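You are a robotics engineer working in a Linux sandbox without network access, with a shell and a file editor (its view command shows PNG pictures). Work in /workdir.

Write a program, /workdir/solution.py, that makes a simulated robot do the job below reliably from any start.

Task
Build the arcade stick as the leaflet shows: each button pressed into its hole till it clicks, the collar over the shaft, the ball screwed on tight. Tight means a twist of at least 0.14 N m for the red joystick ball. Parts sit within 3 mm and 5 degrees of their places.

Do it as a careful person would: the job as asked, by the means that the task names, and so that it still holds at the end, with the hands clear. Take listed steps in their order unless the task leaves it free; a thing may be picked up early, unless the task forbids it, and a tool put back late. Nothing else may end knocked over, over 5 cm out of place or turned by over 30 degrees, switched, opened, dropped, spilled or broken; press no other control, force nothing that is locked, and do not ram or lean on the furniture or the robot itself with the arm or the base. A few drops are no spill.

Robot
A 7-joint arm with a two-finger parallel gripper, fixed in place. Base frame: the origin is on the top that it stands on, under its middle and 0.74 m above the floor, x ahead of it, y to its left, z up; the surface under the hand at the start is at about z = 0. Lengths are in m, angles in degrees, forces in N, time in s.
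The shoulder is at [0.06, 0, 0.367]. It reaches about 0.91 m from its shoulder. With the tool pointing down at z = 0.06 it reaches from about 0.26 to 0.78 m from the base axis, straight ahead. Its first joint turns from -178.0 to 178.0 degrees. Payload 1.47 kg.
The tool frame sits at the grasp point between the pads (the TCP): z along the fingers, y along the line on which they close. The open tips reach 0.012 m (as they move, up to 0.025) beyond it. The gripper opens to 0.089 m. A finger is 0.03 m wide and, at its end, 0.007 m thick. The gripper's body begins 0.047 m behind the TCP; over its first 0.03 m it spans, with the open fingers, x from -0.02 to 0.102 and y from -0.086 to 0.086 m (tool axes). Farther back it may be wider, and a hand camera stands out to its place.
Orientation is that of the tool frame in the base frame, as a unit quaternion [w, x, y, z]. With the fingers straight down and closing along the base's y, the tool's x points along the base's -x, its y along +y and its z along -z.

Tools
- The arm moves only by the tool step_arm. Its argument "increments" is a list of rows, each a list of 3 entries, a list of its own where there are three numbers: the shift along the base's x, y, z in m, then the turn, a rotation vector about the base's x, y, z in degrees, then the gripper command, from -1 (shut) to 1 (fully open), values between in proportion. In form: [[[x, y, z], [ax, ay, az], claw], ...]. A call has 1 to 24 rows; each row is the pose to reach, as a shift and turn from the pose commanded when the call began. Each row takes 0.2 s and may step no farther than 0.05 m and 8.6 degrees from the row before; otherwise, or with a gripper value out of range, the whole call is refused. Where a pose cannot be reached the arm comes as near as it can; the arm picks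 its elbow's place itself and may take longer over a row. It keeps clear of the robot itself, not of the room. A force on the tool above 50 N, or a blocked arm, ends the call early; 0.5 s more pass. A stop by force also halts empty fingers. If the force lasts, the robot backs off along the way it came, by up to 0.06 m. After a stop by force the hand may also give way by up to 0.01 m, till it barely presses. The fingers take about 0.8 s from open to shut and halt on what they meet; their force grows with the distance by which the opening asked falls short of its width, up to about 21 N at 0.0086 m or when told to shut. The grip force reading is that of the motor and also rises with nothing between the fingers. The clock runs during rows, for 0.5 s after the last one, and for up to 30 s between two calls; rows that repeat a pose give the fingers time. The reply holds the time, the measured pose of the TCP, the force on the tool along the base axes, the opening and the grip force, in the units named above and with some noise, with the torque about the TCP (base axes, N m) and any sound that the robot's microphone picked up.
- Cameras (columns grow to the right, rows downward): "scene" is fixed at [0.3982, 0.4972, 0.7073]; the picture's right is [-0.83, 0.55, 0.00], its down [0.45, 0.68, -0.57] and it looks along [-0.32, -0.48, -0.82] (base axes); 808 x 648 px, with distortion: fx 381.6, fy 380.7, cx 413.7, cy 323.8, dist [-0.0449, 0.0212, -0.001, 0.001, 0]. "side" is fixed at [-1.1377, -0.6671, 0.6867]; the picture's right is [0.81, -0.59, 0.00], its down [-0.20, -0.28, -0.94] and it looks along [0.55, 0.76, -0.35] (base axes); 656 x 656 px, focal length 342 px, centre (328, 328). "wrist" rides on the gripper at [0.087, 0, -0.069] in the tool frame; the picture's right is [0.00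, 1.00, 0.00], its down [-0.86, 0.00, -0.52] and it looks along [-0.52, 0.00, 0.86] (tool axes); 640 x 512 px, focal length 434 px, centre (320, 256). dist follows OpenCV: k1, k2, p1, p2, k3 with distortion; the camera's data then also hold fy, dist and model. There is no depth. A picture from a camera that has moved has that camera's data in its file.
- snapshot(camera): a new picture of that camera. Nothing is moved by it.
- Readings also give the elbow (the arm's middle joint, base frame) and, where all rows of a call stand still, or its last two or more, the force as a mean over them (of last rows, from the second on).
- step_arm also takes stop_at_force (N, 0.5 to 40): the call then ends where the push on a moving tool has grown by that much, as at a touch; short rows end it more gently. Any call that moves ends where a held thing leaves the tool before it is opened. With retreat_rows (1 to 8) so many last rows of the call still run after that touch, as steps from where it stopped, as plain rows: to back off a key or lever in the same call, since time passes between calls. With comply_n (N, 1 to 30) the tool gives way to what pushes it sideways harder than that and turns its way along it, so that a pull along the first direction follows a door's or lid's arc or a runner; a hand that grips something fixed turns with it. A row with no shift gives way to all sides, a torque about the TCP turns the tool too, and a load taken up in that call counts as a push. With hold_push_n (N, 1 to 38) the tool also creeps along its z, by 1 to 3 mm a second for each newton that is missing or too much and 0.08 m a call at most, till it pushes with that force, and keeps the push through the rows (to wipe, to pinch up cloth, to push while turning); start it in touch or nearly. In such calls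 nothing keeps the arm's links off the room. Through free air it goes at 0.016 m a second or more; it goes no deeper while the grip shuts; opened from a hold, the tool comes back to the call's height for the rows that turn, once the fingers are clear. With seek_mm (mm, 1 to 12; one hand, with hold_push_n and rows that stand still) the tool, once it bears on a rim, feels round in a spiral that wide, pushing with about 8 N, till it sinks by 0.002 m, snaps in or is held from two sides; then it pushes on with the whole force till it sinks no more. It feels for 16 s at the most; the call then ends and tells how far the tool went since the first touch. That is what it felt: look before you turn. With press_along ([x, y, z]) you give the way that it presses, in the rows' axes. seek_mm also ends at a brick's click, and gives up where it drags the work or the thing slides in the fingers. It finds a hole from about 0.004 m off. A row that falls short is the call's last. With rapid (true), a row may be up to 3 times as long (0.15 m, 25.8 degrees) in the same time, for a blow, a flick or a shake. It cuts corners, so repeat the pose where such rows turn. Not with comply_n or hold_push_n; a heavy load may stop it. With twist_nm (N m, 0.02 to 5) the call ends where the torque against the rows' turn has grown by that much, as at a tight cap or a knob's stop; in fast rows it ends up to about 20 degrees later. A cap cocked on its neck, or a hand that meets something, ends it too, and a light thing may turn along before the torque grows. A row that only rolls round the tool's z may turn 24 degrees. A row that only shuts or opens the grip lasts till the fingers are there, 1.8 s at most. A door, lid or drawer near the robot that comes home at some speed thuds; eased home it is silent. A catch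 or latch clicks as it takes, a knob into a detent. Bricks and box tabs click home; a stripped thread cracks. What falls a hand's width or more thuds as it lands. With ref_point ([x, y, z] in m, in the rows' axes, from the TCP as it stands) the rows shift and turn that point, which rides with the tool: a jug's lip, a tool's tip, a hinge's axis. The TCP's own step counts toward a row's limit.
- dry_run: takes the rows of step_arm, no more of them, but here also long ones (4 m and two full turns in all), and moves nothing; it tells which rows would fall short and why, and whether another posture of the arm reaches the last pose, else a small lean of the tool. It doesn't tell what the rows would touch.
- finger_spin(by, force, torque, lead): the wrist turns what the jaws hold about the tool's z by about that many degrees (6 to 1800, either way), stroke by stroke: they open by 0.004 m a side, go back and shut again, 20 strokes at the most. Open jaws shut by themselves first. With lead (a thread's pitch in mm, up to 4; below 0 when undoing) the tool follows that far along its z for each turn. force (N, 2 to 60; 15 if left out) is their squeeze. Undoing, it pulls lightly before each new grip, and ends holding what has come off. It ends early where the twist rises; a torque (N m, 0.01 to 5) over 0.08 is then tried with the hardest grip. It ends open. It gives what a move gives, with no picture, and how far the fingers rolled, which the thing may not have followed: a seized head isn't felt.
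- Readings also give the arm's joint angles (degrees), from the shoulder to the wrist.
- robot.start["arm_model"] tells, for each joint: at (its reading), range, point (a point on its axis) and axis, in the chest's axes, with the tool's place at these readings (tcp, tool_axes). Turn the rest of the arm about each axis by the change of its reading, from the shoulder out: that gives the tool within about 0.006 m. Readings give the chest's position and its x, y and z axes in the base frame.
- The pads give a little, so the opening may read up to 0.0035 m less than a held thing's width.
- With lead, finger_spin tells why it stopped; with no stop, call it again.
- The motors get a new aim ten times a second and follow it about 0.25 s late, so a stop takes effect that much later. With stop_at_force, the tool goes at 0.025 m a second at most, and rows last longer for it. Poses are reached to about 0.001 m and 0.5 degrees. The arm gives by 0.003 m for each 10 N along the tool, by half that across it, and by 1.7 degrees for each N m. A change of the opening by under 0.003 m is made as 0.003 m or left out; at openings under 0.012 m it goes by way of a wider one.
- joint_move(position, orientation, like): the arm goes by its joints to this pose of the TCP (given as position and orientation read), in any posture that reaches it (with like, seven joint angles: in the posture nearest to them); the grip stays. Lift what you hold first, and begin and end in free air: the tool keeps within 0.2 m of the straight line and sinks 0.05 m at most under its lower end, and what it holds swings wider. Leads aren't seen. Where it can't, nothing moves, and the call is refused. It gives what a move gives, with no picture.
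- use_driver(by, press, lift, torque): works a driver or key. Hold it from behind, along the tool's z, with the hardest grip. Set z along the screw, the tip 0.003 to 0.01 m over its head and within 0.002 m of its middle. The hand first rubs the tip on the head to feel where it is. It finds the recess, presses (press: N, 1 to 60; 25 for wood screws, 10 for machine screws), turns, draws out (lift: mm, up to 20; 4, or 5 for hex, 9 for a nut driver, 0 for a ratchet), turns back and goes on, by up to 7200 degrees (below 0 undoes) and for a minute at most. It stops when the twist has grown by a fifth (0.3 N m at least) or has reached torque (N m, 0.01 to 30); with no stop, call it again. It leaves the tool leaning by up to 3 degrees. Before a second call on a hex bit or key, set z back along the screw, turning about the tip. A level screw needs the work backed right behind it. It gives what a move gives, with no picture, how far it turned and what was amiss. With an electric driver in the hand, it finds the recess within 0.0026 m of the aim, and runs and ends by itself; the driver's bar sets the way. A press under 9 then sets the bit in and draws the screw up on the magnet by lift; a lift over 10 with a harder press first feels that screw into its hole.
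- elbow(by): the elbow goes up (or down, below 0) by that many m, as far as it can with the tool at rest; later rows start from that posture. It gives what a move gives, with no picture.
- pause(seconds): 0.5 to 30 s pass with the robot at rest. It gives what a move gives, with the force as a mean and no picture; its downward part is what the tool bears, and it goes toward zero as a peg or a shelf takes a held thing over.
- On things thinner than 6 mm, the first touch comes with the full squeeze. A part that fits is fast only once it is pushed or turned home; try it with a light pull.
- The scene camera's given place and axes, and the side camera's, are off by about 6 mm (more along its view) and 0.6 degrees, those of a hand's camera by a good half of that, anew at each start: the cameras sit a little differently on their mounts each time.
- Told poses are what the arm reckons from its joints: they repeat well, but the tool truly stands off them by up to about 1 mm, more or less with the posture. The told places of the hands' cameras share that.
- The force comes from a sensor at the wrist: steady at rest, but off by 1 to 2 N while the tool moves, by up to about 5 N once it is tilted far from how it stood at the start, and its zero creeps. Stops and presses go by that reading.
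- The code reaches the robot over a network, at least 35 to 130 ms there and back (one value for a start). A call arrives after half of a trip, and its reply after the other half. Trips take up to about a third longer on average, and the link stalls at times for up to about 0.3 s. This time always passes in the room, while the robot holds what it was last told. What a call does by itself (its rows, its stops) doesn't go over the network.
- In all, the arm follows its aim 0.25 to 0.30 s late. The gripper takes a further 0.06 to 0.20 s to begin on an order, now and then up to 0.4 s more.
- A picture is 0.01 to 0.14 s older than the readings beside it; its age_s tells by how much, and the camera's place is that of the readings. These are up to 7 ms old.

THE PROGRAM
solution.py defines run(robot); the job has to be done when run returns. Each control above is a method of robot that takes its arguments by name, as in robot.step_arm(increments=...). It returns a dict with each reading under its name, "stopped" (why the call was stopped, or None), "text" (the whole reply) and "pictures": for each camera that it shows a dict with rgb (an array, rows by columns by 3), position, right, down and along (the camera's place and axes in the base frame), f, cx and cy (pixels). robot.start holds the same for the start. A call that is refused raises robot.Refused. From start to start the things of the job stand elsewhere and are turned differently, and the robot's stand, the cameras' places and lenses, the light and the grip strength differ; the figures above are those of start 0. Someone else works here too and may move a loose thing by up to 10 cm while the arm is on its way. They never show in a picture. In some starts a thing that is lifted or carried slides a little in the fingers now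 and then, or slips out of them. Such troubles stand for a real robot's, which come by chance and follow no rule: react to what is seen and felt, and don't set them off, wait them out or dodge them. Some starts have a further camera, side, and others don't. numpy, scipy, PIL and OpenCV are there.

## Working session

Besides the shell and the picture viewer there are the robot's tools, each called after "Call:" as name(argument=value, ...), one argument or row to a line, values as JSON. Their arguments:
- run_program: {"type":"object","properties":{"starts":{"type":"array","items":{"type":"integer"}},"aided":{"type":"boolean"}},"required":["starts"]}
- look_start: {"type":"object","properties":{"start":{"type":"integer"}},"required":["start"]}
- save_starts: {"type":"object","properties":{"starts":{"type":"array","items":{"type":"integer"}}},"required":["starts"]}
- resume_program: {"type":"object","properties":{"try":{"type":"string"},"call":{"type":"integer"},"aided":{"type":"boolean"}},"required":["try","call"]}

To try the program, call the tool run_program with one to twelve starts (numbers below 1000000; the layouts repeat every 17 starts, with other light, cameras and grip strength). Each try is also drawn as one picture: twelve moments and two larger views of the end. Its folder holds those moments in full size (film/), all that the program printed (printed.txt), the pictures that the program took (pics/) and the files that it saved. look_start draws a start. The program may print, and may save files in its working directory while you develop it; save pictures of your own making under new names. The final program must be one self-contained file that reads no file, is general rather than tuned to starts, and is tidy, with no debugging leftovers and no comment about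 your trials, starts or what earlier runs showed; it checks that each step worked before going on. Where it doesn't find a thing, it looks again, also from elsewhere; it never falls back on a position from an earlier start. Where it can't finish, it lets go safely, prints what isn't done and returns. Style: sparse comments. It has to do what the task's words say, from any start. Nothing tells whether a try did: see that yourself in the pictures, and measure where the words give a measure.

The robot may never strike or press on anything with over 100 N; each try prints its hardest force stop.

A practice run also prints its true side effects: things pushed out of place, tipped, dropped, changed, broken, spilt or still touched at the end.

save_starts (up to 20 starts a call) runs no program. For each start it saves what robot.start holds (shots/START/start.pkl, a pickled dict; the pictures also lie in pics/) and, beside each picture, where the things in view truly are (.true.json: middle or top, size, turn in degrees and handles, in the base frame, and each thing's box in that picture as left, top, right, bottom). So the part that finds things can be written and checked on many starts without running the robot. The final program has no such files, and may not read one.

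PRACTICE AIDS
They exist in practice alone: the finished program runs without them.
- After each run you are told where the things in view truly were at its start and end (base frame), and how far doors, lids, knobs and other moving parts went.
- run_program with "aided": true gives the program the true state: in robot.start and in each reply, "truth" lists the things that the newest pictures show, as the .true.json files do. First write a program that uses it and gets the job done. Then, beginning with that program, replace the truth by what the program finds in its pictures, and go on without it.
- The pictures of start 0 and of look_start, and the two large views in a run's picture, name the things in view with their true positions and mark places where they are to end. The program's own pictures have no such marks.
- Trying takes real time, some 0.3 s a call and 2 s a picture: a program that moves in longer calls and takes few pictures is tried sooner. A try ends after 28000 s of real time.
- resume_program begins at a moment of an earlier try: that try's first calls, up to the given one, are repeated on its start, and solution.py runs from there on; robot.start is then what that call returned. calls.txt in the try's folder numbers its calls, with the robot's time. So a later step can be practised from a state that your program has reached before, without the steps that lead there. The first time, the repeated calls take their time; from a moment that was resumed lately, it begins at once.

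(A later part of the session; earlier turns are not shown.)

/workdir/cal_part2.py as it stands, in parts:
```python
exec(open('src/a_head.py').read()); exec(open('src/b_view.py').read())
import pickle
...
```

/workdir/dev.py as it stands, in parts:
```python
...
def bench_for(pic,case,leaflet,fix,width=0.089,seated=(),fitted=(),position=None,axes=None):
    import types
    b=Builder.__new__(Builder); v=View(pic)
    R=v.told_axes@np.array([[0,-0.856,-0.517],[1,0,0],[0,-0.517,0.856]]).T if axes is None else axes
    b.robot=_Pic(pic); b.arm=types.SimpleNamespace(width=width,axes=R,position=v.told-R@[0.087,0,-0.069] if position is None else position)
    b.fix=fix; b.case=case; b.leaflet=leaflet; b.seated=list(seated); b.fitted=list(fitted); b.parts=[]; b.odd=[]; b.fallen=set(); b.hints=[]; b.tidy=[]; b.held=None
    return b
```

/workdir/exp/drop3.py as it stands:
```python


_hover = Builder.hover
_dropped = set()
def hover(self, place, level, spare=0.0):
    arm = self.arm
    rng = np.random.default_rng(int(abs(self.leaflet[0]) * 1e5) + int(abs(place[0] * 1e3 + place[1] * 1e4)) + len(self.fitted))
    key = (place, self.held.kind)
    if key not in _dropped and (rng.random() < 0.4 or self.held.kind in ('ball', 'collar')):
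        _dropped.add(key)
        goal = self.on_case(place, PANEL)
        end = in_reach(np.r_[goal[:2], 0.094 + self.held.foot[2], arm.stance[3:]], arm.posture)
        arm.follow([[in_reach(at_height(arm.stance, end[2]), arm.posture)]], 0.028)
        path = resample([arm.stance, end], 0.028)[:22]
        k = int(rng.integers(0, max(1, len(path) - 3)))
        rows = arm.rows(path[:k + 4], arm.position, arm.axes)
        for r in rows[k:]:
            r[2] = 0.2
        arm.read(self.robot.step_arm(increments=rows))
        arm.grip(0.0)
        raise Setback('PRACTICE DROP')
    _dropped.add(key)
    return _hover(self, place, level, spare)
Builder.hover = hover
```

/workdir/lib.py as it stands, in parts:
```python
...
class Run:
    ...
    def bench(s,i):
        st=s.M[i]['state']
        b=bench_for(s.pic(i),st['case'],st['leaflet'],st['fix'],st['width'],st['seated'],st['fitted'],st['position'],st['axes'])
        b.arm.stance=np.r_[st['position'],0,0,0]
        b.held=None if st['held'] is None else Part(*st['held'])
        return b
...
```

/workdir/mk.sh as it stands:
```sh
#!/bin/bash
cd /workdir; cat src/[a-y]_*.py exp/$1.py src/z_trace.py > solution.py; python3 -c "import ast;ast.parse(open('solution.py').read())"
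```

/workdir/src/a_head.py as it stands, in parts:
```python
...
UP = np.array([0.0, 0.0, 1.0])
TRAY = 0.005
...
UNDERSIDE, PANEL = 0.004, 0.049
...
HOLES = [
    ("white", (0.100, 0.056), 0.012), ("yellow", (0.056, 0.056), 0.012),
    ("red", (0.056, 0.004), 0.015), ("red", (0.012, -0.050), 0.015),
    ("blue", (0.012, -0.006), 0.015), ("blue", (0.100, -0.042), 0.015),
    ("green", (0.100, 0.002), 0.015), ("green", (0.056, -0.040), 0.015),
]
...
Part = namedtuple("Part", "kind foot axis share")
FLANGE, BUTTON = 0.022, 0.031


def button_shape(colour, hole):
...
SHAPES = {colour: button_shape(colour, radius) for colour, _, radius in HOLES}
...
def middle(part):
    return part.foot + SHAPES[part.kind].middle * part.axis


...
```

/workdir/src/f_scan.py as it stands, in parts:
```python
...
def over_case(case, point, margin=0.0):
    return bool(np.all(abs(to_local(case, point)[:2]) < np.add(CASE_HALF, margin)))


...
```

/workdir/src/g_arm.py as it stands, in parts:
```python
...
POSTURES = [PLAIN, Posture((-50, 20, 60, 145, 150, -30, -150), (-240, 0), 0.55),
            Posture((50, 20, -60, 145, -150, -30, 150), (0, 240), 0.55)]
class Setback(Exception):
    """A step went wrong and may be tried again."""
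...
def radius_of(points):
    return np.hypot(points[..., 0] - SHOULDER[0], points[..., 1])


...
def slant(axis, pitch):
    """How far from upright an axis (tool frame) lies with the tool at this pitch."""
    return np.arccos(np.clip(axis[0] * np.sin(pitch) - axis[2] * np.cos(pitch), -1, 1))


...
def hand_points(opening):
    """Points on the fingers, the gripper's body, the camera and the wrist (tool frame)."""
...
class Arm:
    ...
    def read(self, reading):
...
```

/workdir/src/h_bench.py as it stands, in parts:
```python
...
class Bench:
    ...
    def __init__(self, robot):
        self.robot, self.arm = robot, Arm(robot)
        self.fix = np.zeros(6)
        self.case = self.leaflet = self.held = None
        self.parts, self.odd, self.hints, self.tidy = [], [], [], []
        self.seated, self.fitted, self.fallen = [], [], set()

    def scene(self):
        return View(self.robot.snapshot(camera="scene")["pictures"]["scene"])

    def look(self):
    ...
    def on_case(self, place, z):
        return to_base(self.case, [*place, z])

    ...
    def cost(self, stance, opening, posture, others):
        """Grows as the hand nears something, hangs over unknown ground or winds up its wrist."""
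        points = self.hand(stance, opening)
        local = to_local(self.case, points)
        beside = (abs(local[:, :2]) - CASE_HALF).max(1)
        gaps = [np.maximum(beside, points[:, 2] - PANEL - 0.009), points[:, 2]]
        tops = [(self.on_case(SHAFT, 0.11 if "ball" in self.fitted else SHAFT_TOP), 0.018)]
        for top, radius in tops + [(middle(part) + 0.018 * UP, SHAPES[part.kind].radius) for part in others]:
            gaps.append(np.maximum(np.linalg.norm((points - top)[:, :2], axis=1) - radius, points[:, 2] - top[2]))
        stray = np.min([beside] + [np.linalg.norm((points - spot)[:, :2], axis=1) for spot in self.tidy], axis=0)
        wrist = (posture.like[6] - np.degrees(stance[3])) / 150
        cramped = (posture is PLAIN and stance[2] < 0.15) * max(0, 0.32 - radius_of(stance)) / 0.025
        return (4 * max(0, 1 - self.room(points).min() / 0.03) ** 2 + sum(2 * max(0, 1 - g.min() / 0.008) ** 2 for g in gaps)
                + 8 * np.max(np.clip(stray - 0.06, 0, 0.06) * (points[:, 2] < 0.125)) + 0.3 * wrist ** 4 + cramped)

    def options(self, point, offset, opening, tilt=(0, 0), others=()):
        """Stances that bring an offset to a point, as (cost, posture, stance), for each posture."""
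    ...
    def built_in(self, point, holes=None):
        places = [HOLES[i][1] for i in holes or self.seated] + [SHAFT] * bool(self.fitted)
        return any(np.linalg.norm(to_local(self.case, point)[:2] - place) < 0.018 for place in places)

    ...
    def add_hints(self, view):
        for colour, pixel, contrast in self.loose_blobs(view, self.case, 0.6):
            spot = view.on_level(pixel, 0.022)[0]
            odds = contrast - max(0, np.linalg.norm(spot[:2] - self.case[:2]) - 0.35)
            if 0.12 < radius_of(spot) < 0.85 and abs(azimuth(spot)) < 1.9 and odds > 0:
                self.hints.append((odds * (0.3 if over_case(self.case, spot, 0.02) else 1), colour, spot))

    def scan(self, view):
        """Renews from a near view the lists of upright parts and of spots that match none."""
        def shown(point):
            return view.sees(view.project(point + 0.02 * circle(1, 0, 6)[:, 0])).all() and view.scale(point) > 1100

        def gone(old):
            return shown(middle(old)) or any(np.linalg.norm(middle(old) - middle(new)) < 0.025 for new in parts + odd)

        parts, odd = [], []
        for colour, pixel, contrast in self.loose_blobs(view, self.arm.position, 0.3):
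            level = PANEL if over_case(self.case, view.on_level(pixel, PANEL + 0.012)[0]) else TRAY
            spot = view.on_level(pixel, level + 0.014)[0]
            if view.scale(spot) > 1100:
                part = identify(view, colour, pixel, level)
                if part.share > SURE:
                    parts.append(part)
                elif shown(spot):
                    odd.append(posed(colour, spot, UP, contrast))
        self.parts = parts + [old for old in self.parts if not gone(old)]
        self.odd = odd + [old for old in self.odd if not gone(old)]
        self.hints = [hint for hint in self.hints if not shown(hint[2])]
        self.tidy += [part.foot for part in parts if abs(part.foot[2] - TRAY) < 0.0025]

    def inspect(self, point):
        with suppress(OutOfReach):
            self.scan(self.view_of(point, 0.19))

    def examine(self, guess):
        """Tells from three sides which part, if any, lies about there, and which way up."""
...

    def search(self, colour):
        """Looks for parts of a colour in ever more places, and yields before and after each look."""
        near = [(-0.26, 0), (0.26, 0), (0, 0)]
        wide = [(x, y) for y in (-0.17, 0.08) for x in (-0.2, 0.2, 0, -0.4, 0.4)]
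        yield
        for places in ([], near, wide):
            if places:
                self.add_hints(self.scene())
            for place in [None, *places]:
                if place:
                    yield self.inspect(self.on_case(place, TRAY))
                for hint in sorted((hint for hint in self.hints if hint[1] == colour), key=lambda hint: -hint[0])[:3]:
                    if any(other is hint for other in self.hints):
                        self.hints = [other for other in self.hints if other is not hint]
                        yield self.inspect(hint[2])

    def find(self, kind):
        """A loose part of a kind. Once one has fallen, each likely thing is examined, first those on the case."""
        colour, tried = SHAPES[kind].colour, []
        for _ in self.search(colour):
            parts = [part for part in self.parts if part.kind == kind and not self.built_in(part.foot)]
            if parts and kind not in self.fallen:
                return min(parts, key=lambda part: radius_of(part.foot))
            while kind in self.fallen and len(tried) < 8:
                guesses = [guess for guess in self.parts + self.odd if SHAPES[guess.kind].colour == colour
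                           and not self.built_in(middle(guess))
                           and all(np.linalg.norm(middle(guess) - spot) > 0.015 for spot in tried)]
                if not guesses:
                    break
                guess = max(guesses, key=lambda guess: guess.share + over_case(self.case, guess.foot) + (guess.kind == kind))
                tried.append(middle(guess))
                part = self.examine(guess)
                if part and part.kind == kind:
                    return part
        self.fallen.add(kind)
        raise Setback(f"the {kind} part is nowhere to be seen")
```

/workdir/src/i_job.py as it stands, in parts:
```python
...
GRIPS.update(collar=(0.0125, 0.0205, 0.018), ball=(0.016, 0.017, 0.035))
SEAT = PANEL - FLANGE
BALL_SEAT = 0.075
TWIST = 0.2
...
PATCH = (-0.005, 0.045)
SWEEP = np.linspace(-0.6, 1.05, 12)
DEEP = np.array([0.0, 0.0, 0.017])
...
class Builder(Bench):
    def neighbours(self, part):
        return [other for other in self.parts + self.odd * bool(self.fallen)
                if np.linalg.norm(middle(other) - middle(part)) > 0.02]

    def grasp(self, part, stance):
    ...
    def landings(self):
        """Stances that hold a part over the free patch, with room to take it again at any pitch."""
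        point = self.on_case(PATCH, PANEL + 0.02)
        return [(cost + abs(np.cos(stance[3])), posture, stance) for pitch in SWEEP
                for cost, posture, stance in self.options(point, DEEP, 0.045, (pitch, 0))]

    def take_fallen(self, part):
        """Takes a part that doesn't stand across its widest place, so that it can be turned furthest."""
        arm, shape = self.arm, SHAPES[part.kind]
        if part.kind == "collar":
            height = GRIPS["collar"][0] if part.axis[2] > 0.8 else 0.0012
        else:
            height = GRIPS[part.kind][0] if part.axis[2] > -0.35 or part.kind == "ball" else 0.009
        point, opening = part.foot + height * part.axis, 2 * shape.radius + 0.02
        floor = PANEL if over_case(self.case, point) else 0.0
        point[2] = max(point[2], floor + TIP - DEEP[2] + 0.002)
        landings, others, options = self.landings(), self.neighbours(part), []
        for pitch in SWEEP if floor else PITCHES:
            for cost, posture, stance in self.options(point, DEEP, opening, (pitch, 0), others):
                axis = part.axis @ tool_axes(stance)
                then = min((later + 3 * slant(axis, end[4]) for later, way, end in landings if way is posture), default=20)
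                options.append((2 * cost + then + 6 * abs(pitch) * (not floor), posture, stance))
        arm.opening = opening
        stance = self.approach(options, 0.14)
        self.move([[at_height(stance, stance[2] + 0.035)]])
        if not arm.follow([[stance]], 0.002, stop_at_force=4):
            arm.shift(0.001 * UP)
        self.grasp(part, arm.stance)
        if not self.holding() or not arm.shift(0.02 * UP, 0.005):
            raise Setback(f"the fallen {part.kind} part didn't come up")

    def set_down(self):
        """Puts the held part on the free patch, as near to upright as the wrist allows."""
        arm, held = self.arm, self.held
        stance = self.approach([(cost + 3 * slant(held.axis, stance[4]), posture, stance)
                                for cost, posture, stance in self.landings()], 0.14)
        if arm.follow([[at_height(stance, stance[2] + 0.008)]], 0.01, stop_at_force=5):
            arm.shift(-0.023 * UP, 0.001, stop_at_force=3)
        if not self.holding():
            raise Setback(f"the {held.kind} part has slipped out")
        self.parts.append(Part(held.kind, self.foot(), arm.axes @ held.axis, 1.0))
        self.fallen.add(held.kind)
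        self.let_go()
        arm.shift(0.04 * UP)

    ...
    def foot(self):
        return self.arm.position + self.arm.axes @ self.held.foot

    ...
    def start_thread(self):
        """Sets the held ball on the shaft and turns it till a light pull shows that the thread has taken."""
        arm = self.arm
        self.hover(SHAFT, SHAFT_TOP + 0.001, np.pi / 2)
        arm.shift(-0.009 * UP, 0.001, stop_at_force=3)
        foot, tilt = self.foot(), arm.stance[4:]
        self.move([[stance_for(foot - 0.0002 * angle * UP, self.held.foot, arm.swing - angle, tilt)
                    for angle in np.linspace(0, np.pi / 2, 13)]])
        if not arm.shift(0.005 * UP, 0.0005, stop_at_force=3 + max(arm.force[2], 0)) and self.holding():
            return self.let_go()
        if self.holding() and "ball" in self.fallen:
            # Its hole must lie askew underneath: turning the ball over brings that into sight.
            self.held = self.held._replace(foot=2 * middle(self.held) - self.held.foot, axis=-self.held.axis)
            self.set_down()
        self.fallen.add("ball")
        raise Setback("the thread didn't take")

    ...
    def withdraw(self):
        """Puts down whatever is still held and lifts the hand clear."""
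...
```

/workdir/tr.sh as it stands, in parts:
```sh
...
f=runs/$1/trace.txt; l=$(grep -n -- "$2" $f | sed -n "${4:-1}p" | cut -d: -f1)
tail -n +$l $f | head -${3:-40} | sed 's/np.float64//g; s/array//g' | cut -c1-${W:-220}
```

View /workdir/v/m.jpg

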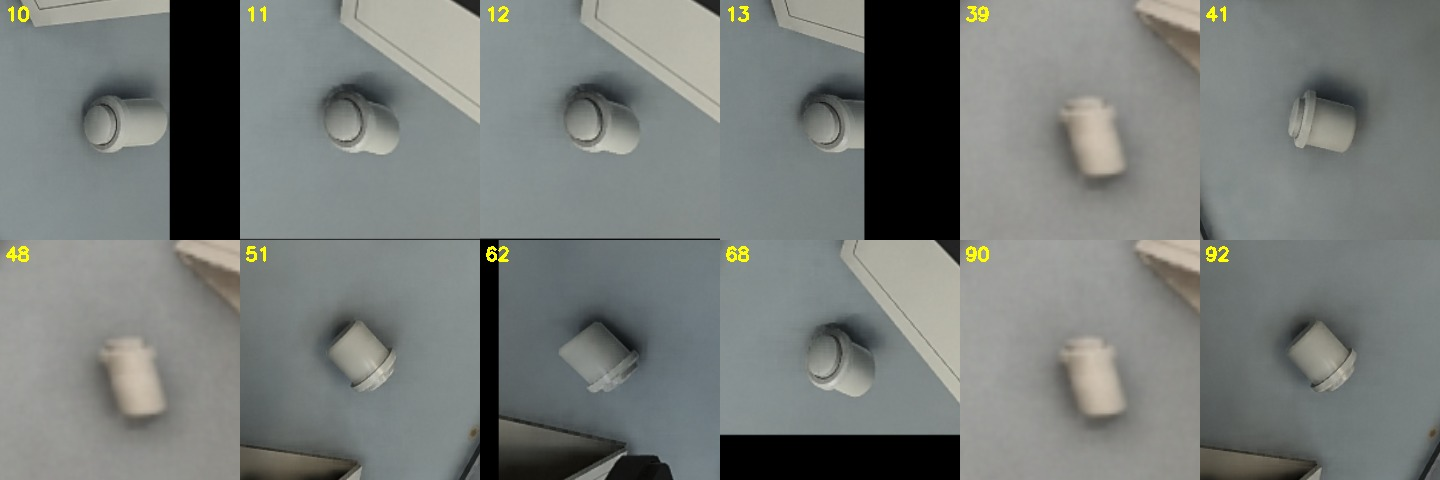

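```bash
cd /workdir && python3 - <<'EOF'
p='src/h_bench.py'; s=open(p).read()
def rep(a,b):
    global s
    assert s.count(a)==1,(s.count(a),a)
    s=s.replace(a,b)
rep("""        self.parts, self.odd, self.hints, self.tidy = [], [], [], []
        self.seated, self.fitted, self.fallen = [], [], set()
""","""        self.parts, self.odd, self.hints, self.tidy, self.misses = [], [], [], [], []
        self.seated, self.fitted, self.fallen = [], [], {}
""")
rep("""        gaps = [np.maximum(beside, points[:, 2] - PANEL - 0.009), points[:, 2]]
""","""        fingertips = hand_points(opening)[:, 2] > 0
        gaps = [np.maximum(beside, points[:, 2] - np.where(fingertips, PANEL, SEAT + BUTTON)), points[:, 2]]
""")
rep("""                elif shown(spot):
""","""                elif contrast > 0.4 or level == TRAY:
""")
i=s.index("    def search(self")
s=s[:i]+'''    def nearness(self, kind, spot):
        return np.exp(-np.linalg.norm((spot - self.fallen.get(kind, spot))[:2]) / 0.2)

    def odds(self, kind, guess):
        """How much it is worth examining a guess for a fallen part; what lies on the case comes first."""
        colour, spot = SHAPES[kind].colour, middle(guess)
        if SHAPES[guess.kind].colour != colour or self.built_in(spot):
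            return 0.0
        misses = sum(other == kind and np.linalg.norm(spot - place) < 0.02 for other, place in self.misses)
        return (guess.share * self.nearness(kind, spot) * 0.1 ** misses * (1 if guess.kind in (kind, colour) else 0.3)
                * (20 if over_case(self.case, spot) else 1))

    def search(self, kind):
        """Looks for a part in ever more places, and yields before and after each look."""
        near = [(-0.26, 0), (0.26, 0), (0, 0)]
        wide = [(x, y) for y in (-0.17, 0.08) for x in (-0.2, 0.2, 0, -0.4, 0.4)]
        yield
        for places in ([], near, wide):
            if places:
                self.add_hints(self.scene())
            for place in [None, *places]:
                if place:
                    yield self.inspect(self.on_case(place, TRAY))
                for _ in range(3):
                    hints = [hint for hint in self.hints if hint[1] == SHAPES[kind].colour]
                    if hints:
                        best = max(hints, key=lambda hint: hint[0] * self.nearness(kind, hint[2]))
                        self.hints = [hint for hint in self.hints if hint is not best]
                        yield self.inspect(best[2])

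    def find(self, kind):
        """A loose part of a kind. Once one has fallen, none is trusted to stand until it has been examined."""
        for _ in self.search(kind):
            parts = [part for part in self.parts if part.kind == kind and not self.built_in(part.foot)]
            if parts and kind not in self.fallen:
                return min(parts, key=lambda part: radius_of(part.foot))
            for _ in range(2 * (kind in self.fallen)):
                guess = max(self.parts + self.odd, key=partial(self.odds, kind), default=None)
                if guess and self.odds(kind, guess) > 0.02:
                    part = self.examine(guess)
                    if part and part.kind == kind:
                        return part
                    self.misses.append((kind, middle(guess)))
        self.fallen.setdefault(kind, self.on_case((0, 0), 0))
        raise Setback(f"the {kind} part is nowhere to be seen")
'''
open(p,'w').write(s)

p='src/a_head.py'; s=open(p).read()
rep("FLANGE, BUTTON = 0.022, 0.031\n","FLANGE, BUTTON = 0.022, 0.031\nSEAT = PANEL - FLANGE\n")
open(p,'w').write(s)

p='src/i_job.py'; s=open(p).read()
rep("SEAT = PANEL - FLANGE\nBALL","BALL")
rep('''        return [other for other in self.parts + self.odd * bool(self.fallen)
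                if np.linalg.norm(middle(other) - middle(part)) > 0.02]
''','''        """The parts that may be in the hand's way."""
        return [other for other in self.parts + (self.odd + self.buttons() if self.fallen else [])
                if np.linalg.norm(middle(other) - middle(part)) > 0.02]

    def buttons(self):
        return [Part(HOLES[i][0], self.on_case(HOLES[i][1], SEAT), UP, 1.0) for i in self.seated]
''')
rep("self.options(point, DEEP, 0.045, (pitch, 0))]","self.options(point, DEEP, 0.045, (pitch, 0), self.buttons())]")
rep("        self.fallen.add(held.kind)\n","        self.fallen[held.kind] = self.foot()\n")
rep('''        self.fallen.add("ball")\n''','''        self.fallen["ball"] = self.arm.position\n''')
rep("            self.fallen.add(kind)\n","            self.fallen[kind] = arm.position\n")
open(p,'w').write(s)
EOF
sed -i 's/b.fallen=set();/b.fallen={}; b.misses=[];/' dev.py
cat > t_land.py <<'EOF'
exec(open('lib.py').read())
for name in sys.argv[1:]:
    R=Run(name); b=R.bench(len(R.M)-1); b.tidy=[]
    t=time.time(); L=b.landings(); print(name,'r=%.3f'%radius_of(b.on_case(PATCH,0)),len(L),'%.1fs'%(time.time()-t))
    for po in POSTURES:
        print('   ',[ '%.1f@%d'%min([(c,np.degrees(s[3])) for c,w,s in L if w is po and abs(s[4]-p)<0.01],default=(99,0)) for p in SWEEP])
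EOF
python3 t_land.py 015_start10 015_start3 012_start0 012_start2 012_start4 012_start5 012_start8 012_start13 012_start14 012_start15 012_start16
```

```text
015_start10 r=0.359 803 0.5s
    ['0.1@-88', '0.1@-88', '0.1@-89', '0.0@-89', '0.0@-90', '0.0@-90', '0.1@-90', '0.1@-91', '0.1@-91', '0.2@-91', '0.3@92', '0.9@-102']
    ['0.1@-88', '0.0@-88', '0.0@-89', '0.0@-89', '0.0@-90', '0.0@-90', '0.0@-90', '0.0@-91', '0.1@-91', '0.2@-91', '0.5@-102', '0.8@-102']
    ['0.1@88', '0.0@88', '0.0@89', '0.0@89', '0.0@90', '0.0@90', '0.0@90', '0.0@91', '0.1@91', '0.2@91', '0.3@92', '1.0@51']
015_start3 r=0.354 803 0.7s
    ['0.1@-88', '0.2@88', '0.2@89', '0.2@79', '0.2@80', '0.2@80', '0.2@80', '0.2@-91', '0.1@91', '0.3@91', '0.5@82', '1.1@-112']
    ['0.1@-88', '0.2@-88', '0.2@-99', '0.2@-99', '0.2@-100', '0.2@-100', '0.2@-90', '0.1@-91', '0.3@-101', '0.5@-101', '0.6@-111', '1.0@-112']
    ['0.4@78', '0.1@88', '0.2@89', '0.2@89', '0.2@80', '0.2@80', '0.2@80', '0.2@91', '0.1@91', '0.3@91', '0.4@82', '1.2@92']
012_start0 r=0.308 743 0.7s
    ['0.6@-88', '0.6@88', '0.7@-89', '0.7@79', '0.7@-90', '0.7@90', '0.7@-90', '0.7@-91', '0.6@91', '0.8@92', '1.0@82', '1.1@92']
    ['0.1@-88', '0.2@-88', '0.2@-89', '0.2@-89', '0.2@-90', '0.2@-90', '0.2@-90', '0.1@-91', '0.6@-121', '0.7@-111', '1.3@-122', '1.3@-151']
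    ['0.5@68', '0.1@88', '0.3@109', '0.2@89', '0.2@90', '0.2@90', '0.2@90', '0.2@91', '0.1@91', '0.3@92', '0.4@82', '0.6@92']
012_start2 r=0.251 550 0.5s
    ['3.0@77', '3.0@-78', '3.3@-68', '3.4@49', '99.0@0', '3.6@-120', '3.3@111', '3.0@101', '3.0@-102', '3.2@102', '3.2@102', '3.6@113']
    ['0.2@-87', '0.1@-88', '0.0@-88', '0.0@-89', '0.0@-90', '0.0@-90', '0.0@-91', '0.1@-91', '0.3@-102', '0.4@-92', '0.8@-102', '1.2@-237']
    ['0.1@87', '0.1@88', '0.0@88', '0.0@89', '0.0@90', '0.0@90', '0.0@91', '0.1@91', '0.2@92', '0.4@92', '0.5@102', '1.0@113']
012_start4 r=0.337 784 0.7s
    ['0.4@-88', '0.1@88', '0.1@89', '0.1@89', '0.2@-90', '0.1@-90', '0.1@-90', '0.1@-91', '0.1@91', '0.4@91', '0.7@82', '0.8@82']
    ['0.4@-98', '0.4@-88', '0.3@-79', '0.2@-79', '0.2@-90', '0.1@-90', '0.0@-90', '0.1@-91', '0.4@-71', '0.6@-81', '1.1@-41', '2.0@-141']
    ['0.4@108', '0.1@88', '0.0@89', '0.1@89', '0.2@90', '0.2@100', '0.2@100', '0.2@91', '0.1@91', '0.3@91', '0.7@92', '0.7@92']
012_start5 r=0.292 693 0.6s
    ['1.3@88', '1.3@-88', '1.3@-79', '1.3@-79', '1.3@-80', '1.3@-80', '1.3@100', '1.3@91', '1.3@-91', '1.5@-92', '1.7@112', '1.9@-122']
    ['0.5@-78', '0.2@-88', '0.2@-89', '0.2@-79', '0.2@-80', '0.2@-80', '0.2@-80', '0.2@-91', '0.1@-91', '0.3@-92', '0.7@-92', '1.0@-122']
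    ['0.1@88', '0.2@88', '0.2@99', '0.2@99', '0.2@100', '0.2@100', '0.2@90', '0.2@91', '0.4@101', '0.6@112', '0.7@112', '1.0@237']
012_start8 r=0.343 792 0.7s
    ['0.3@98', '0.1@88', '0.1@89', '0.0@89', '0.0@-90', '0.0@-90', '0.1@-90', '0.1@-91', '0.1@91', '0.4@91', '0.7@92', '0.8@82']
    ['0.5@-88', '0.5@-88', '0.2@-89', '0.1@-89', '0.0@-90', '0.0@-90', '0.0@-90', '0.1@-91', '0.2@-81', '0.4@-81', '0.9@-82', '1.7@-51']
    ['0.2@98', '0.1@88', '0.0@89', '0.0@89', '0.0@90', '0.1@90', '0.1@90', '0.2@91', '0.1@91', '0.3@91', '0.7@92', '0.8@82']
012_start13 r=0.335 780 0.7s
    ['0.2@88', '0.1@88', '0.1@-89', '0.1@-89', '0.0@-90', '0.1@90', '0.1@90', '0.1@-91', '0.2@91', '0.3@91', '0.5@92', '0.9@-102']
    ['0.2@-88', '0.1@-88', '0.0@-89', '0.0@-89', '0.0@-90', '0.0@-90', '0.0@-90', '0.1@-91', '0.3@-101', '0.5@-101', '1.3@-102', '0.9@-102']
    ['0.1@88', '0.1@88', '0.0@89', '0.0@89', '0.0@90', '0.0@90', '0.0@90', '0.1@91', '0.2@91', '0.3@91', '0.4@92', '2.4@228']
012_start14 r=0.309 744 0.6s
    ['0.6@-88', '0.5@-88', '0.5@-89', '0.5@-89', '0.5@-90', '0.5@90', '0.5@90', '0.5@91', '0.6@91', '0.7@92', '0.9@92', '1.0@92']
    ['0.1@-88', '0.1@-88', '0.0@-89', '0.0@-89', '0.0@-90', '0.1@-90', '0.1@-90', '0.1@-91', '0.5@-111', '0.7@-111', '1.3@-151', '1.6@-52']
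    ['0.5@68', '0.1@88', '0.2@79', '0.1@89', '0.0@90', '0.0@90', '0.0@90', '0.1@91', '0.1@91', '0.3@92', '0.4@82', '0.6@92']
012_start15 r=0.281 663 0.6s
    ['1.7@-88', '1.6@-88', '1.6@-88', '1.6@89', '1.6@-90', '1.6@-90', '1.6@91', '1.7@91', '1.7@91', '1.8@92', '2.0@92', '2.3@102']
    ['0.1@-88', '0.1@-88', '0.0@-88', '0.0@-89', '0.0@-90', '0.0@-90', '0.0@-91', '0.1@-91', '0.5@-111', '0.7@-112', '1.2@-237', '1.2@-112']
    ['0.3@78', '0.1@88', '0.2@78', '0.0@89', '0.0@90', '0.0@90', '0.0@91', '0.1@91', '0.1@91', '0.3@92', '0.4@92', '0.7@93']
012_start16 r=0.408 806 0.7s
    ['0.3@98', '0.1@88', '0.0@89', '0.0@89', '0.1@-90', '0.0@-90', '0.1@-90', '0.1@-91', '0.1@91', '0.4@91', '0.7@91', '0.8@92']
    ['0.4@-88', '0.4@-88', '0.3@-89', '0.1@-89', '0.1@-90', '0.0@-90', '0.0@-90', '0.1@-91', '0.3@-81', '0.5@-81', '1.1@-41', '0.9@-82']
    ['0.3@98', '0.1@88', '0.0@89', '0.0@89', '0.1@90', '0.1@90', '0.2@100', '0.2@91', '0.1@91', '0.3@91', '0.7@91', '0.8@92']
```

```bash
cd /workdir && python3 - <<'EOF'
p='src/i_job.py'; s=open(p).read()
def rep(a,b):
    global s
    assert s.count(a)==1,(s.count(a),a)
    s=s.replace(a,b)
rep("later + 3 * slant(","later + 6 * slant(")
rep("(2 * cost + then + 6 * abs(pitch) * (not floor)","(3 * cost + then + 9 * abs(pitch) * (not floor)")
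rep("(cost + 3 * slant(","(cost + 6 * slant(")
open(p,'w').write(s)
EOF
cat >> exp/drop3.py <<'EOF'


class Abort(Exception):
    pass
_find, _standing = Builder.find, Builder.standing
def standing(self, kind):
    try:
        return _standing(self, kind)
    except Setback as e:
        if 'nowhere' in str(e) or "won't stand" in str(e):
            raise Abort(str(e))
        raise
Builder.standing = standing
_carry = Builder.carry_out
def carry_out(self, name, kind, step):
    try:
        if not _carry(self, name, kind, step):
            print(name, 'GAVE UP'); self.withdraw()
    except Abort as e:
        print(name, 'ABORTED', e)
        if 'stand' in str(e): return False
    return True
Builder.carry_out = carry_out
EOF
./mk.sh drop3
```

```text
(no output)
```

Call:
run_program(
  starts=[12,3,10,2,5,16],
  aided=true,
)

```text
start 12: the program ran to its end; ended at 1377 s after 743 calls; force stops 0; side effects: none; picture: runs/016_start12/film.png
truly, at the start (base frame, m): arcade stick case middle [0.364, -0.107, 0.041], turned -139.0 degrees; white dust collar middle [0.541, 0.009, 0.013], turned -135.0 degrees; red joystick ball middle [0.592, 0.06, 0.022], turned -135.0 degrees; large red snap-in button middle [0.514, 0.137, 0.02], turned -135.0 degrees; large blue snap-in button middle [0.502, 0.048, 0.02], turned -135.0 degrees; large green snap-in button middle [0.171, -0.226, 0.02], turned -140.0 degrees; large red snap-in button middle [0.463, 0.086, 0.02], turned -135.0 degrees; large blue snap-in button middle [0.553, 0.099, 0.02], turned -135.0 degrees; large green snap-in button middle [0.116, -0.272, 0.02], turned -140.0 degrees; small yellow snap-in button middle [0.206, -0.268, 0.02], turned -140.0 degrees; small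 white snap-in button middle [0.176, -0.338, 0.02], turned 123.0 degrees; yellow t-shirt middle [0.683, 0.26, 0.032], its own corners (two of the hem, then the upper outer ends) [[0.736, 0.319, 0.001], [0.691, 0.262, 0.001], [0.579, 0.295, 0.001], [0.776, 0.244, 0.001]], the middle of its top edge [0.608, 0.216, 0.005], 20% lying open; stick parts tray middle [0.528, 0.073, 0.007], turned -135.0 degrees
truly, at the end (base frame, m): arcade stick case middle [0.364, -0.106, 0.041], turned -139.0 degrees; white dust collar middle [0.421, -0.042, 0.057], turned -68.0 degrees; red joystick ball middle [0.421, -0.042, 0.092], turned -157.0 degrees; large red snap-in button middle [0.324, -0.146, 0.042], turned -172.0 degrees; large blue snap-in button middle [0.261, -0.14, 0.042], turned 63.0 degrees; large green snap-in button middle [0.295, -0.113, 0.042], turned -96.0 degrees; large red snap-in button middle [0.322, -0.076, 0.042], turned -167.0 degrees; large blue snap-in button middle [0.351, -0.11, 0.042], turned 34.0 degrees; large green snap-in button middle [0.29, -0.173, 0.042], turned 178.0 degrees; small yellow snap-in button middle [0.358, -0.185, 0.042], turned -160.0 degrees; small white snap-in button middle [0.325, -0.214, 0.042], turned 142.0 degrees; stick parts tray middle [0.528, 0.073, 0.007], turned -135.0 degrees; arcade stick leaflet middle [0.544, -0.266, 0.133], turned -128.0 degrees; button tray middle [0.179, -0.291, 0.006], turned -140.0 degrees; yellow t-shirt middle [0.683, 0.26, 0.032], its own corners (two of the hem, then the upper outer ends) [[0.736, 0.319, 0.001], [0.691, 0.262, 0.001], [0.579, 0.295, 0.001], [0.776, 0.244, 0.001]], the middle of its top edge [0.608, 0.216, 0.005], 20% lying open
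white button: PRACTICE DROP
yellow button: PRACTICE DROP
red button: PRACTICE DROP
blue button: PRACTICE DROP
blue button: PRACTICE DROP
green button: PRACTICE DROP
collar: PRACTICE DROP
ball: PRACTICE DROP
done
real 2003 s, cpu 342 s

start 3: the program ran to its end; ended at 890 s after 476 calls; force stops 0; side effects: none; picture: runs/016_start3/film.png
truly, at the start (base frame, m): arcade stick case middle [0.295, 0.209, 0.041], turned -85.0 degrees; white dust collar middle [0.375, 0.449, 0.013], turned -90.0 degrees; red joystick ball middle [0.375, 0.521, 0.022], turned -90.0 degrees; large red snap-in button middle [0.265, 0.521, 0.02], turned -90.0 degrees; large blue snap-in button middle [0.32, 0.449, 0.02], turned -90.0 degrees; large green snap-in button middle [0.271, -0.008, 0.02], turned -92.0 degrees; large red snap-in button middle [0.265, 0.449, 0.02], turned -90.0 degrees; large blue snap-in button middle [0.32, 0.521, 0.02], turned -90.0 degrees; large green snap-in button middle [0.268, -0.08, 0.02], turned -92.0 degrees; small yellow snap-in button middle [0.374, -0.1, 0.02], turned -156.0 degrees; small white snap-in button middle [0.362, -0.031, 0.02], turned 87.0 degrees; stick parts tray middle [0.32, 0.485, 0.007], turned -90.0 degrees; yellow t-shirt middle [0.299, 0.717, 0.032], its own corners (two of the hem, then the upper outer ends) [[0.294, 0.796, 0.001], [0.303, 0.724, 0.001], [0.201, 0.668, 0.001], [0.376, 0.772, 0.001]], the middle of its top edge [0.277, 0.633, 0.005], 20% lying open
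truly, at the end (base frame, m): arcade stick case middle [0.295, 0.209, 0.041], turned -85.0 degrees; white dust collar middle [0.276, 0.293, 0.057], turned 39.0 degrees; red joystick ball middle [0.276, 0.293, 0.092], turned 97.0 degrees; large red snap-in button middle [0.303, 0.154, 0.042], turned -144.0 degrees; large blue snap-in button middle [0.261, 0.106, 0.042], turned -124.0 degrees; large green snap-in button middle [0.26, 0.15, 0.042], turned -51.0 degrees; large red snap-in button middle [0.246, 0.193, 0.042], turned -110.0 degrees; large blue snap-in button middle [0.29, 0.197, 0.042], turned -114.0 degrees; large green snap-in button middle [0.305, 0.11, 0.042], turned -50.0 degrees; small yellow snap-in button middle [0.355, 0.158, 0.042], turned -114.0 degrees; small white snap-in button middle [0.359, 0.114, 0.042], turned 122.0 degrees; stick parts tray middle [0.32, 0.485, 0.007], turned -90.0 degrees; arcade stick leaflet middle [0.553, 0.208, 0.133], turned -91.0 degrees; button tray middle [0.324, -0.046, 0.006], turned -92.0 degrees
white button: PRACTICE DROP
white button: the white part isn't where it was
red button: PRACTICE DROP
collar: PRACTICE DROP
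ball: PRACTICE DROP
done
real 1307 s, cpu 170 s

start 10: the program ran to its end; ended at 1174 s after 670 calls; force stops 1, the hardest at 50 N; side effects: none; picture: runs/016_start10/film.png
truly, at the start (base frame, m): arcade stick case middle [0.338, -0.148, 0.041], turned -137.0 degrees; white dust collar middle [0.547, 0.02, 0.013], turned -141.0 degrees; red joystick ball middle [0.602, 0.066, 0.022], turned -141.0 degrees; large red snap-in button middle [0.532, 0.151, 0.02], turned -141.0 degrees; large blue snap-in button middle [0.512, 0.063, 0.02], turned -141.0 degrees; large green snap-in button middle [0.146, -0.229, 0.02], turned -135.0 degrees; large red snap-in button middle [0.477, 0.105, 0.02], turned -141.0 degrees; large blue snap-in button middle [0.567, 0.108, 0.02], turned -141.0 degrees; large green snap-in button middle [0.095, -0.28, 0.02], turned -135.0 degrees; small yellow snap-in button middle [0.19, -0.297, 0.02], turned -96.0 degrees; small white snap-in button middle [0.17, -0.365, 0.02], turned -58.0 degrees; stick parts tray middle [0.539, 0.085, 0.007], turned -141.0 degrees; yellow t-shirt middle [0.683, 0.26, 0.032], its own corners (two of the hem, then the upper outer ends) [[0.736, 0.319, 0.001], [0.691, 0.262, 0.001], [0.579, 0.295, 0.001], [0.776, 0.244, 0.001]], the middle of its top edge [0.608, 0.217, 0.005], 20% lying open
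truly, at the end (base frame, m): arcade stick case middle [0.339, -0.148, 0.041], turned -137.0 degrees; white dust collar middle [0.392, -0.08, 0.057], turned -163.0 degrees; red joystick ball middle [0.392, -0.081, 0.092], turned -9.0 degrees; large red snap-in button middle [0.301, -0.189, 0.042], turned 169.0 degrees; large blue snap-in button middle [0.326, -0.152, 0.042], turned -170.0 degrees; large green snap-in button middle [0.27, -0.157, 0.042], turned -11.0 degrees; large red snap-in button middle [0.295, -0.12, 0.042], turned 171.0 degrees; large blue snap-in button middle [0.237, -0.186, 0.042], turned 155.0 degrees; large green snap-in button middle [0.267, -0.218, 0.042], turned -102.0 degrees; small yellow snap-in button middle [0.336, -0.227, 0.042], turned -48.0 degrees; small white snap-in button middle [0.304, -0.257, 0.042], turned -33.0 degrees; arcade stick leaflet middle [0.534, -0.269, 0.133], turned -136.0 degrees; stick parts tray middle [0.54, 0.085, 0.007], turned -141.0 degrees; button tray middle [0.159, -0.293, 0.006], turned -135.0 degrees
white button: PRACTICE DROP
yellow button: PRACTICE DROP
red button: PRACTICE DROP
red button: PRACTICE DROP
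blue button: PRACTICE DROP
green button: PRACTICE DROP
green button: PRACTICE DROP
collar: PRACTICE DROP
ball: PRACTICE DROP
ball: the thread didn't take
done
real 1700 s, cpu 240 s

start 2: the program ran to its end; ended at 1320 s after 646 calls; force stops 0; side effects: none; picture: runs/016_start2/film.png
truly, at the start (base frame, m): arcade stick case middle [0.265, 0.003, 0.041], turned -103.0 degrees; white dust collar middle [0.374, 0.252, 0.013], turned -91.0 degrees; red joystick ball middle [0.375, 0.324, 0.022], turned -91.0 degrees; large red snap-in button middle [0.265, 0.326, 0.02], turned -91.0 degrees; large blue snap-in button middle [0.319, 0.253, 0.02], turned -91.0 degrees; large green snap-in button middle [0.265, -0.209, 0.02], turned -90.0 degrees; large red snap-in button middle [0.264, 0.254, 0.02], turned -91.0 degrees; large blue snap-in button middle [0.32, 0.325, 0.02], turned -91.0 degrees; large green snap-in button middle [0.265, -0.281, 0.02], turned -90.0 degrees; small yellow snap-in button middle [0.372, -0.275, 0.02], turned 2.0 degrees; small white snap-in button middle [0.32, -0.281, 0.02], turned -90.0 degrees; arcade stick leaflet middle [0.543, -0.022, 0.133], turned -87.0 degrees; button tray middle [0.32, -0.245, 0.006], turned -90.0 degrees
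truly, at the end (base frame, m): arcade stick case middle [0.265, 0.003, 0.041], turned -103.0 degrees; white dust collar middle [0.273, 0.089, 0.057], turned -70.0 degrees; red joystick ball middle [0.273, 0.089, 0.092], turned 1.0 degrees; large red snap-in button middle [0.256, -0.052, 0.042], turned 9.0 degrees; large blue snap-in button middle [0.201, -0.084, 0.042], turned 109.0 degrees; large green snap-in button middle [0.244, -0.095, 0.042], turned -97.0 degrees; large red snap-in button middle [0.214, 0.003, 0.042], turned 55.0 degrees; large blue snap-in button middle [0.256, -0.007, 0.042], turned -137.0 degrees; large green snap-in button middle [0.213, -0.042, 0.042], turned -93.0 degrees; small yellow snap-in button middle [0.307, -0.064, 0.042], turned 26.0 degrees; small white snap-in button middle [0.297, -0.107, 0.042], turned -74.0 degrees; stick parts tray middle [0.32, 0.289, 0.007], turned -91.0 degrees; arcade stick leaflet middle [0.543, -0.022, 0.133], turned -87.0 degrees; button tray middle [0.32, -0.245, 0.006], turned -90.0 degrees
red button: PRACTICE DROP
red button: PRACTICE DROP
green button: PRACTICE DROP
collar: PRACTICE DROP
ball: PRACTICE DROP
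done
real 1873 s, cpu 293 s

start 5: the program ran to its end; ended at 1369 s after 739 calls; force stops 4, the hardest at 89 N; side effects: none; picture: runs/016_start5/film.png
truly, at the start (base frame, m): arcade stick case middle [0.258, -0.146, 0.041], turned -128.0 degrees; white dust collar middle [0.477, -0.054, 0.013], turned -135.0 degrees; red joystick ball middle [0.528, -0.003, 0.022], turned -135.0 degrees; large red snap-in button middle [0.45, 0.075, 0.02], turned -135.0 degrees; large blue snap-in button middle [0.438, -0.015, 0.02], turned -135.0 degrees; large green snap-in button middle [0.093, -0.299, 0.02], turned -140.0 degrees; large red snap-in button middle [0.399, 0.024, 0.02], turned -135.0 degrees; large blue snap-in button middle [0.489, 0.036, 0.02], turned -135.0 degrees; large green snap-in button middle [0.1, -0.432, 0.02], turned 116.0 degrees; small yellow snap-in button middle [0.128, -0.341, 0.02], turned -140.0 degrees; small white snap-in button middle [0.073, -0.387, 0.02], turned -140.0 degrees; arcade stick leaflet middle [0.404, -0.377, 0.133], turned -137.0 degrees; button tray middle [0.101, -0.364, 0.006], turned -140.0 degrees; stick parts tray middle [0.463, 0.011, 0.007], turned -135.0 degrees
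truly, at the end (base frame, m): arcade stick case middle [0.258, -0.145, 0.041], turned -129.0 degrees; white dust collar middle [0.302, -0.071, 0.057], turned -95.0 degrees; red joystick ball middle [0.302, -0.072, 0.092], turned -138.0 degrees; large red snap-in button middle [0.226, -0.191, 0.042], turned 3.0 degrees; large blue snap-in button middle [0.163, -0.197, 0.042], turned 163.0 degrees; large green snap-in button middle [0.192, -0.164, 0.042], turned -146.0 degrees; large red snap-in button middle [0.212, -0.123, 0.042], turned -174.0 degrees; large blue snap-in button middle [0.524, 0.154, 0.021], turned 150.0 degrees; large green snap-in button middle [0.11, -0.425, 0.02], turned 119.0 degrees; small yellow snap-in button middle [0.267, -0.224, 0.042], turned 163.0 degrees; small white snap-in button middle [0.239, -0.258, 0.042], turned -108.0 degrees; stick parts tray middle [0.463, 0.011, 0.007], turned -135.0 degrees; arcade stick leaflet middle [0.424, -0.39, 0.133], turned -142.0 degrees; button tray middle [0.101, -0.364, 0.006], turned -140.0 degrees; yellow t-shirt middle [0.612, 0.189, 0.031], its own corners (two of the hem, then the upper outer ends) [[0.665, 0.248, 0.001], [0.62, 0.191, 0.001], [0.508, 0.224, 0.001], [0.706, 0.174, 0.001]], the middle of its top edge [0.536, 0.146, 0.005], 20% lying open
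yellow button: PRACTICE DROP
red button: PRACTICE DROP
red button: PRACTICE DROP
blue button: PRACTICE DROP
blue button ABORTED the blue part is nowhere to be seen
green button: PRACTICE DROP
green button: PRACTICE DROP
green button: the fingers met something
green button: the hand didn't get there (stopped in row 19: the force on the tool passed its limit at 50 N (the readings are from after the stop); the commanded pose is now the measured one)
green button: the hand didn't get there (stopped in row 14: the force on the tool passed its limit at 50 N (the readings are from after the stop); the commanded pose is now the measured one)
green button: the hand didn't get there (stopped in row 18: the force on the tool passed its limit at 50 N (the readings are from after the stop); the commanded pose is now the measured one)
green button: the hand didn't get there (stopped in row 15: the force on the tool passed its limit at 89 N (the readings are from after the stop); the commanded pose is now the measured one)
green button GAVE UP
collar: PRACTICE DROP
ball: PRACTICE DROP
done
real 1954 s, cpu 309 s

start 16: the program ran to its end; ended at 1153 s after 686 calls; force stops 0; side effects: none; picture: runs/016_start16/film.png
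truly, at the start (base frame, m): arcade stick case middle [0.442, 0.017, 0.041], turned -149.0 degrees; white dust collar middle [0.653, 0.123, 0.013], turned -135.0 degrees; red joystick ball middle [0.704, 0.174, 0.022], turned -135.0 degrees; large red snap-in button middle [0.627, 0.252, 0.02], turned -135.0 degrees; large blue snap-in button middle [0.615, 0.162, 0.02], turned -135.0 degrees; large green snap-in button middle [0.252, -0.123, 0.02], turned -135.0 degrees; large red snap-in button middle [0.576, 0.201, 0.02], turned -135.0 degrees; large blue snap-in button middle [0.665, 0.213, 0.02], turned -135.0 degrees; large green snap-in button middle [0.201, -0.174, 0.02], turned -135.0 degrees; small yellow snap-in button middle [0.287, -0.245, 0.02], turned 115.0 degrees; small white snap-in button middle [0.32, -0.189, 0.02], turned 118.0 degrees; stick parts tray middle [0.64, 0.187, 0.007], turned -135.0 degrees
truly, at the end (base frame, m): arcade stick case middle [0.442, 0.017, 0.041], turned -149.0 degrees; white dust collar middle [0.509, 0.071, 0.057], turned -147.0 degrees; red joystick ball middle [0.469, -0.021, 0.066], turned -5.0 degrees; large red snap-in button middle [0.396, -0.016, 0.042], turned -156.0 degrees; large blue snap-in button middle [0.335, 0.001, 0.042], turned -80.0 degrees; large green snap-in button middle [0.358, -0.037, 0.042], turned -85.0 degrees; large red snap-in button middle [0.406, 0.053, 0.042], turned -155.0 degrees; large blue snap-in button middle [0.429, 0.016, 0.042], turned -152.0 degrees; large green snap-in button middle [0.374, 0.022, 0.042], turned -70.0 degrees; small yellow snap-in button middle [0.423, -0.06, 0.042], turned 154.0 degrees; small white snap-in button middle [0.386, -0.083, 0.042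], turned 140.0 degrees; arcade stick leaflet middle [0.648, -0.206, 0.133], turned -135.0 degrees; stick parts tray middle [0.64, 0.187, 0.007], turned -135.0 degrees; button tray middle [0.265, -0.187, 0.006], turned -135.0 degrees
red button: PRACTICE DROP
blue button: PRACTICE DROP
green button: PRACTICE DROP
collar: PRACTICE DROP
ball: PRACTICE DROP
ball: the thread didn't take
ball: the thread didn't take
ball: the thread didn't take
ball: the thread didn't take
ball: the thread didn't take
ball GAVE UP
done
real 1688 s, cpu 255 s
```

```bash
cd /workdir; f=runs/016_start5/trace.txt; n=$(grep -n "fingers met" $f | head -1 | cut -d: -f1); sed -n "$((n-22)),$((n+50))p" $f | grep -v "fit_part" | sed 's/np.float64//g; s/array//g' | cut -c1-200
```

```text
530 step_ 10  t=842.4 [ 120.8 -389.4  135.3] F [ 0.6 -0.4 -0.5] Tz -0.01 w=88.7 J [-34, 49, -66, 116, -122, -55, -20]  
      stance [ 121.6 -389.1  135. ] [150.   0.   0.] r=0.394 best cost 0.00 room 0.087
531 snap wrist #135
>> approach 0.135
533 step_ 17  t=846.8 [ 120.8 -389.1  134.5] F [ 0.3 -0.3 -0.3] Tz 0.0 w=88.7 J [-28, 67, -80, 118, -106, -71, 88]  
      stance [ 121.6 -389.1  135. ] [30.  0.  0.] r=0.394 best cost 0.00 room 0.086
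534 snap wrist #136
>> scan
>> scan
>> scan
      examined green [ 121.6 -389.1   20.9] guess tilt 0 share 1.00 -> ('green', ([ 121.4, -388.2,   22.8]), 'tilt 1', 0.9) [('large green ', [0.121, -0.389, 0.02], 0), ('large green ', [0.121, -0.389
>> approach 0.12
536 step_ 11  t=858.2 [ 120.4 -388.5  120.1] F [ 0.2 -0.6  0.1] Tz 0.0 w=49.6 J [-31, 59, -72, 118, -111, -62, 21]  
      stance [ 121.4 -388.2   45.3] [100.   0.   0.] r=0.393 best cost 0.02 room 0.058
537 snap wrist #137
538 step_ 3  t=859.9 [ 121.  -388.3   69.3] F [ 0.  -0.2 -0.2] Tz 0.01 w=49.6 J [-34, 62, -65, 119, -105, -56, 17]  
539 step_ 4 {'stop_at_force': 6} t=861.4 [ 121.6 -388.5   58.5] F [-0.1  0.3  1.9] Tz -0.02 w=49.6 J [-35, 62, -64, 119, -104, -55, 17] stopped in row 3: the force on the tool changed by as much as wa
!! pick the fingers met something
>> recover green
540 step_ 3  t=862.7 [ 121.1 -388.    77.7] F [ 0.3 -0.6 -0.3] Tz -0.01 w=49.6 J [-34, 61, -66, 119, -107, -57, 18]  
>> regain_case
>> approach 0.19
542 step_ 12  t=866.1 [ 258.2 -145.7  190. ] F [-0.4 -0.7 -0.3] Tz -0.01 w=49.6 J [44, 42, -101, 149, -127, -55, 13]  
      stance [ 258.7 -145.7  190. ] [105.   0.   0.] r=0.246 best cost 0.01 room 0.080
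543 snap wrist #138
      fit_case (1, ([ 258.4, -145.1]), (231.93), None, 0.81)
544 snap wrist #139
>> scan
>> approach 0.14
546 step_ 4  t=869.1 [ 198.2 -225.4  140. ] F [-0.1 -0.7  0. ] Tz -0.01 w=49.6 J [9, 39, -85, 147, -119, -47, 8]  
      stance [ 198.3 -225.   140. ] [105.   0.   0.] r=0.264 best cost 0.05 room 0.058
547 snap wrist #140
>> seen_at green (0.1, 0.002)
      fit_case (1, ([ 258.8, -145.2]), (231.97), None, 0.97)
>> pick green
>> find green
>> inspect
>> approach 0.19
548 step_ 8  t=872.0 [327.8 -30.1 230.6] F [-0.2 -0.6 -0.2] Tz 0.0 w=49.6 J [71, 50, -105, 142, -126, -67, 28]  
549 joint 0  t=877.0 [328.1 -30.6 230.4] F [ 0.1 -0.6 -0.4] Tz 0.0 w=49.6 J [-5, -33, -1, 163, -1, 49, -88]  
551 step_ 22  t=881.6 [ 402.2 -421.3  278.9] F [-2.6  2.7  0.8] Tz 0.17 w=49.6 J [-34, 17, -18, 104, 6, 60, -32] stopped in row 19: the force on the tool passed its limit at 50 N (the readings are fro
!! approach the hand didn't get there (stopped in row 19: the force on the tool passed its limit at 50 N (the readings are from after the stop); the commanded pose is now the measured one)
!! inspect the hand didn't get there (stopped in row 19: the force on the tool passed its limit at 50 N (the readings are from after the stop); the commanded pose is now the measured one)
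!! find the hand didn't get there (stopped in row 19: the force on the tool passed its limit at 50 N (the readings are from after the stop); the commanded pose is now the measured one)
!! pick the hand didn't get there (stopped in row 19: the force on the tool passed its limit at 50 N (the readings are from after the stop); the commanded pose is now the measured one)
>> recover green
552 step_ 3  t=882.9 [ 401.8 -421.3  297.2] F [-2.8  1.7 -1.9] Tz 0.08 w=49.6 J [-34, 16, -18, 102, 6, 63, -31]  
>> regain_case
>> approach 0.19
554 step_ 9  t=885.7 [ 270.6 -153.9  190.9] F [-0.2 -0.6  0. ] Tz 0.0 w=49.6 J [-27, -29, -10, 168, -8, 40, -23]  
      stance [ 270.3 -153.5  190. ] [30.  0.  0.] r=0.260 best cost 0.01 room 0.108
555 snap wrist #141
      fit_case (1, ([ 258.8, -146. ]), (231.97), None, 0.81)
556 snap wrist #142
>> scan
>> approach 0.14
557 step_ 14  t=891.0 [327.8 -28.2 231.2] F [-0.1 -0.6 -0.7] Tz -0.01 w=49.6 J [-27, -36, 23, 163, 17, 51, 76]  
558 joint 0  t=895.1 [328.9 -29.  229.6] F [ 0.2 -0.4 -0.6] Tz 0.0 w=49.6 J [-99, 9, 99, 135, 167, -46, -75]  
560 step_ 17  t=899.3 [ 198.3 -225.7  140.2] F [ 0.4 -0.5 -0.3] Tz 0.0 w=49.6 J [-111, 18, 62, 142, 148, -33, 5]  
      stance [ 198.8 -226.   140. ] [-150.    0.    0.] r=0.265 best cost 0.05 room 0.063
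561 snap wrist #143
>> seen_at green (0.1, 0.002)
      fit_case (1, ([ 258.1, -146.3]), (232.02), None, 0.94)
>> pick green
>> find green
>> inspect
>> approach 0.19
562 step_ 16  t=903.7 [328.1 -30.1 230.3] F [-0.4 -0.6  0.1] Tz -0.01 w=49.6 J [-91, 27, 101, 138, 145, -53, -49]  
```

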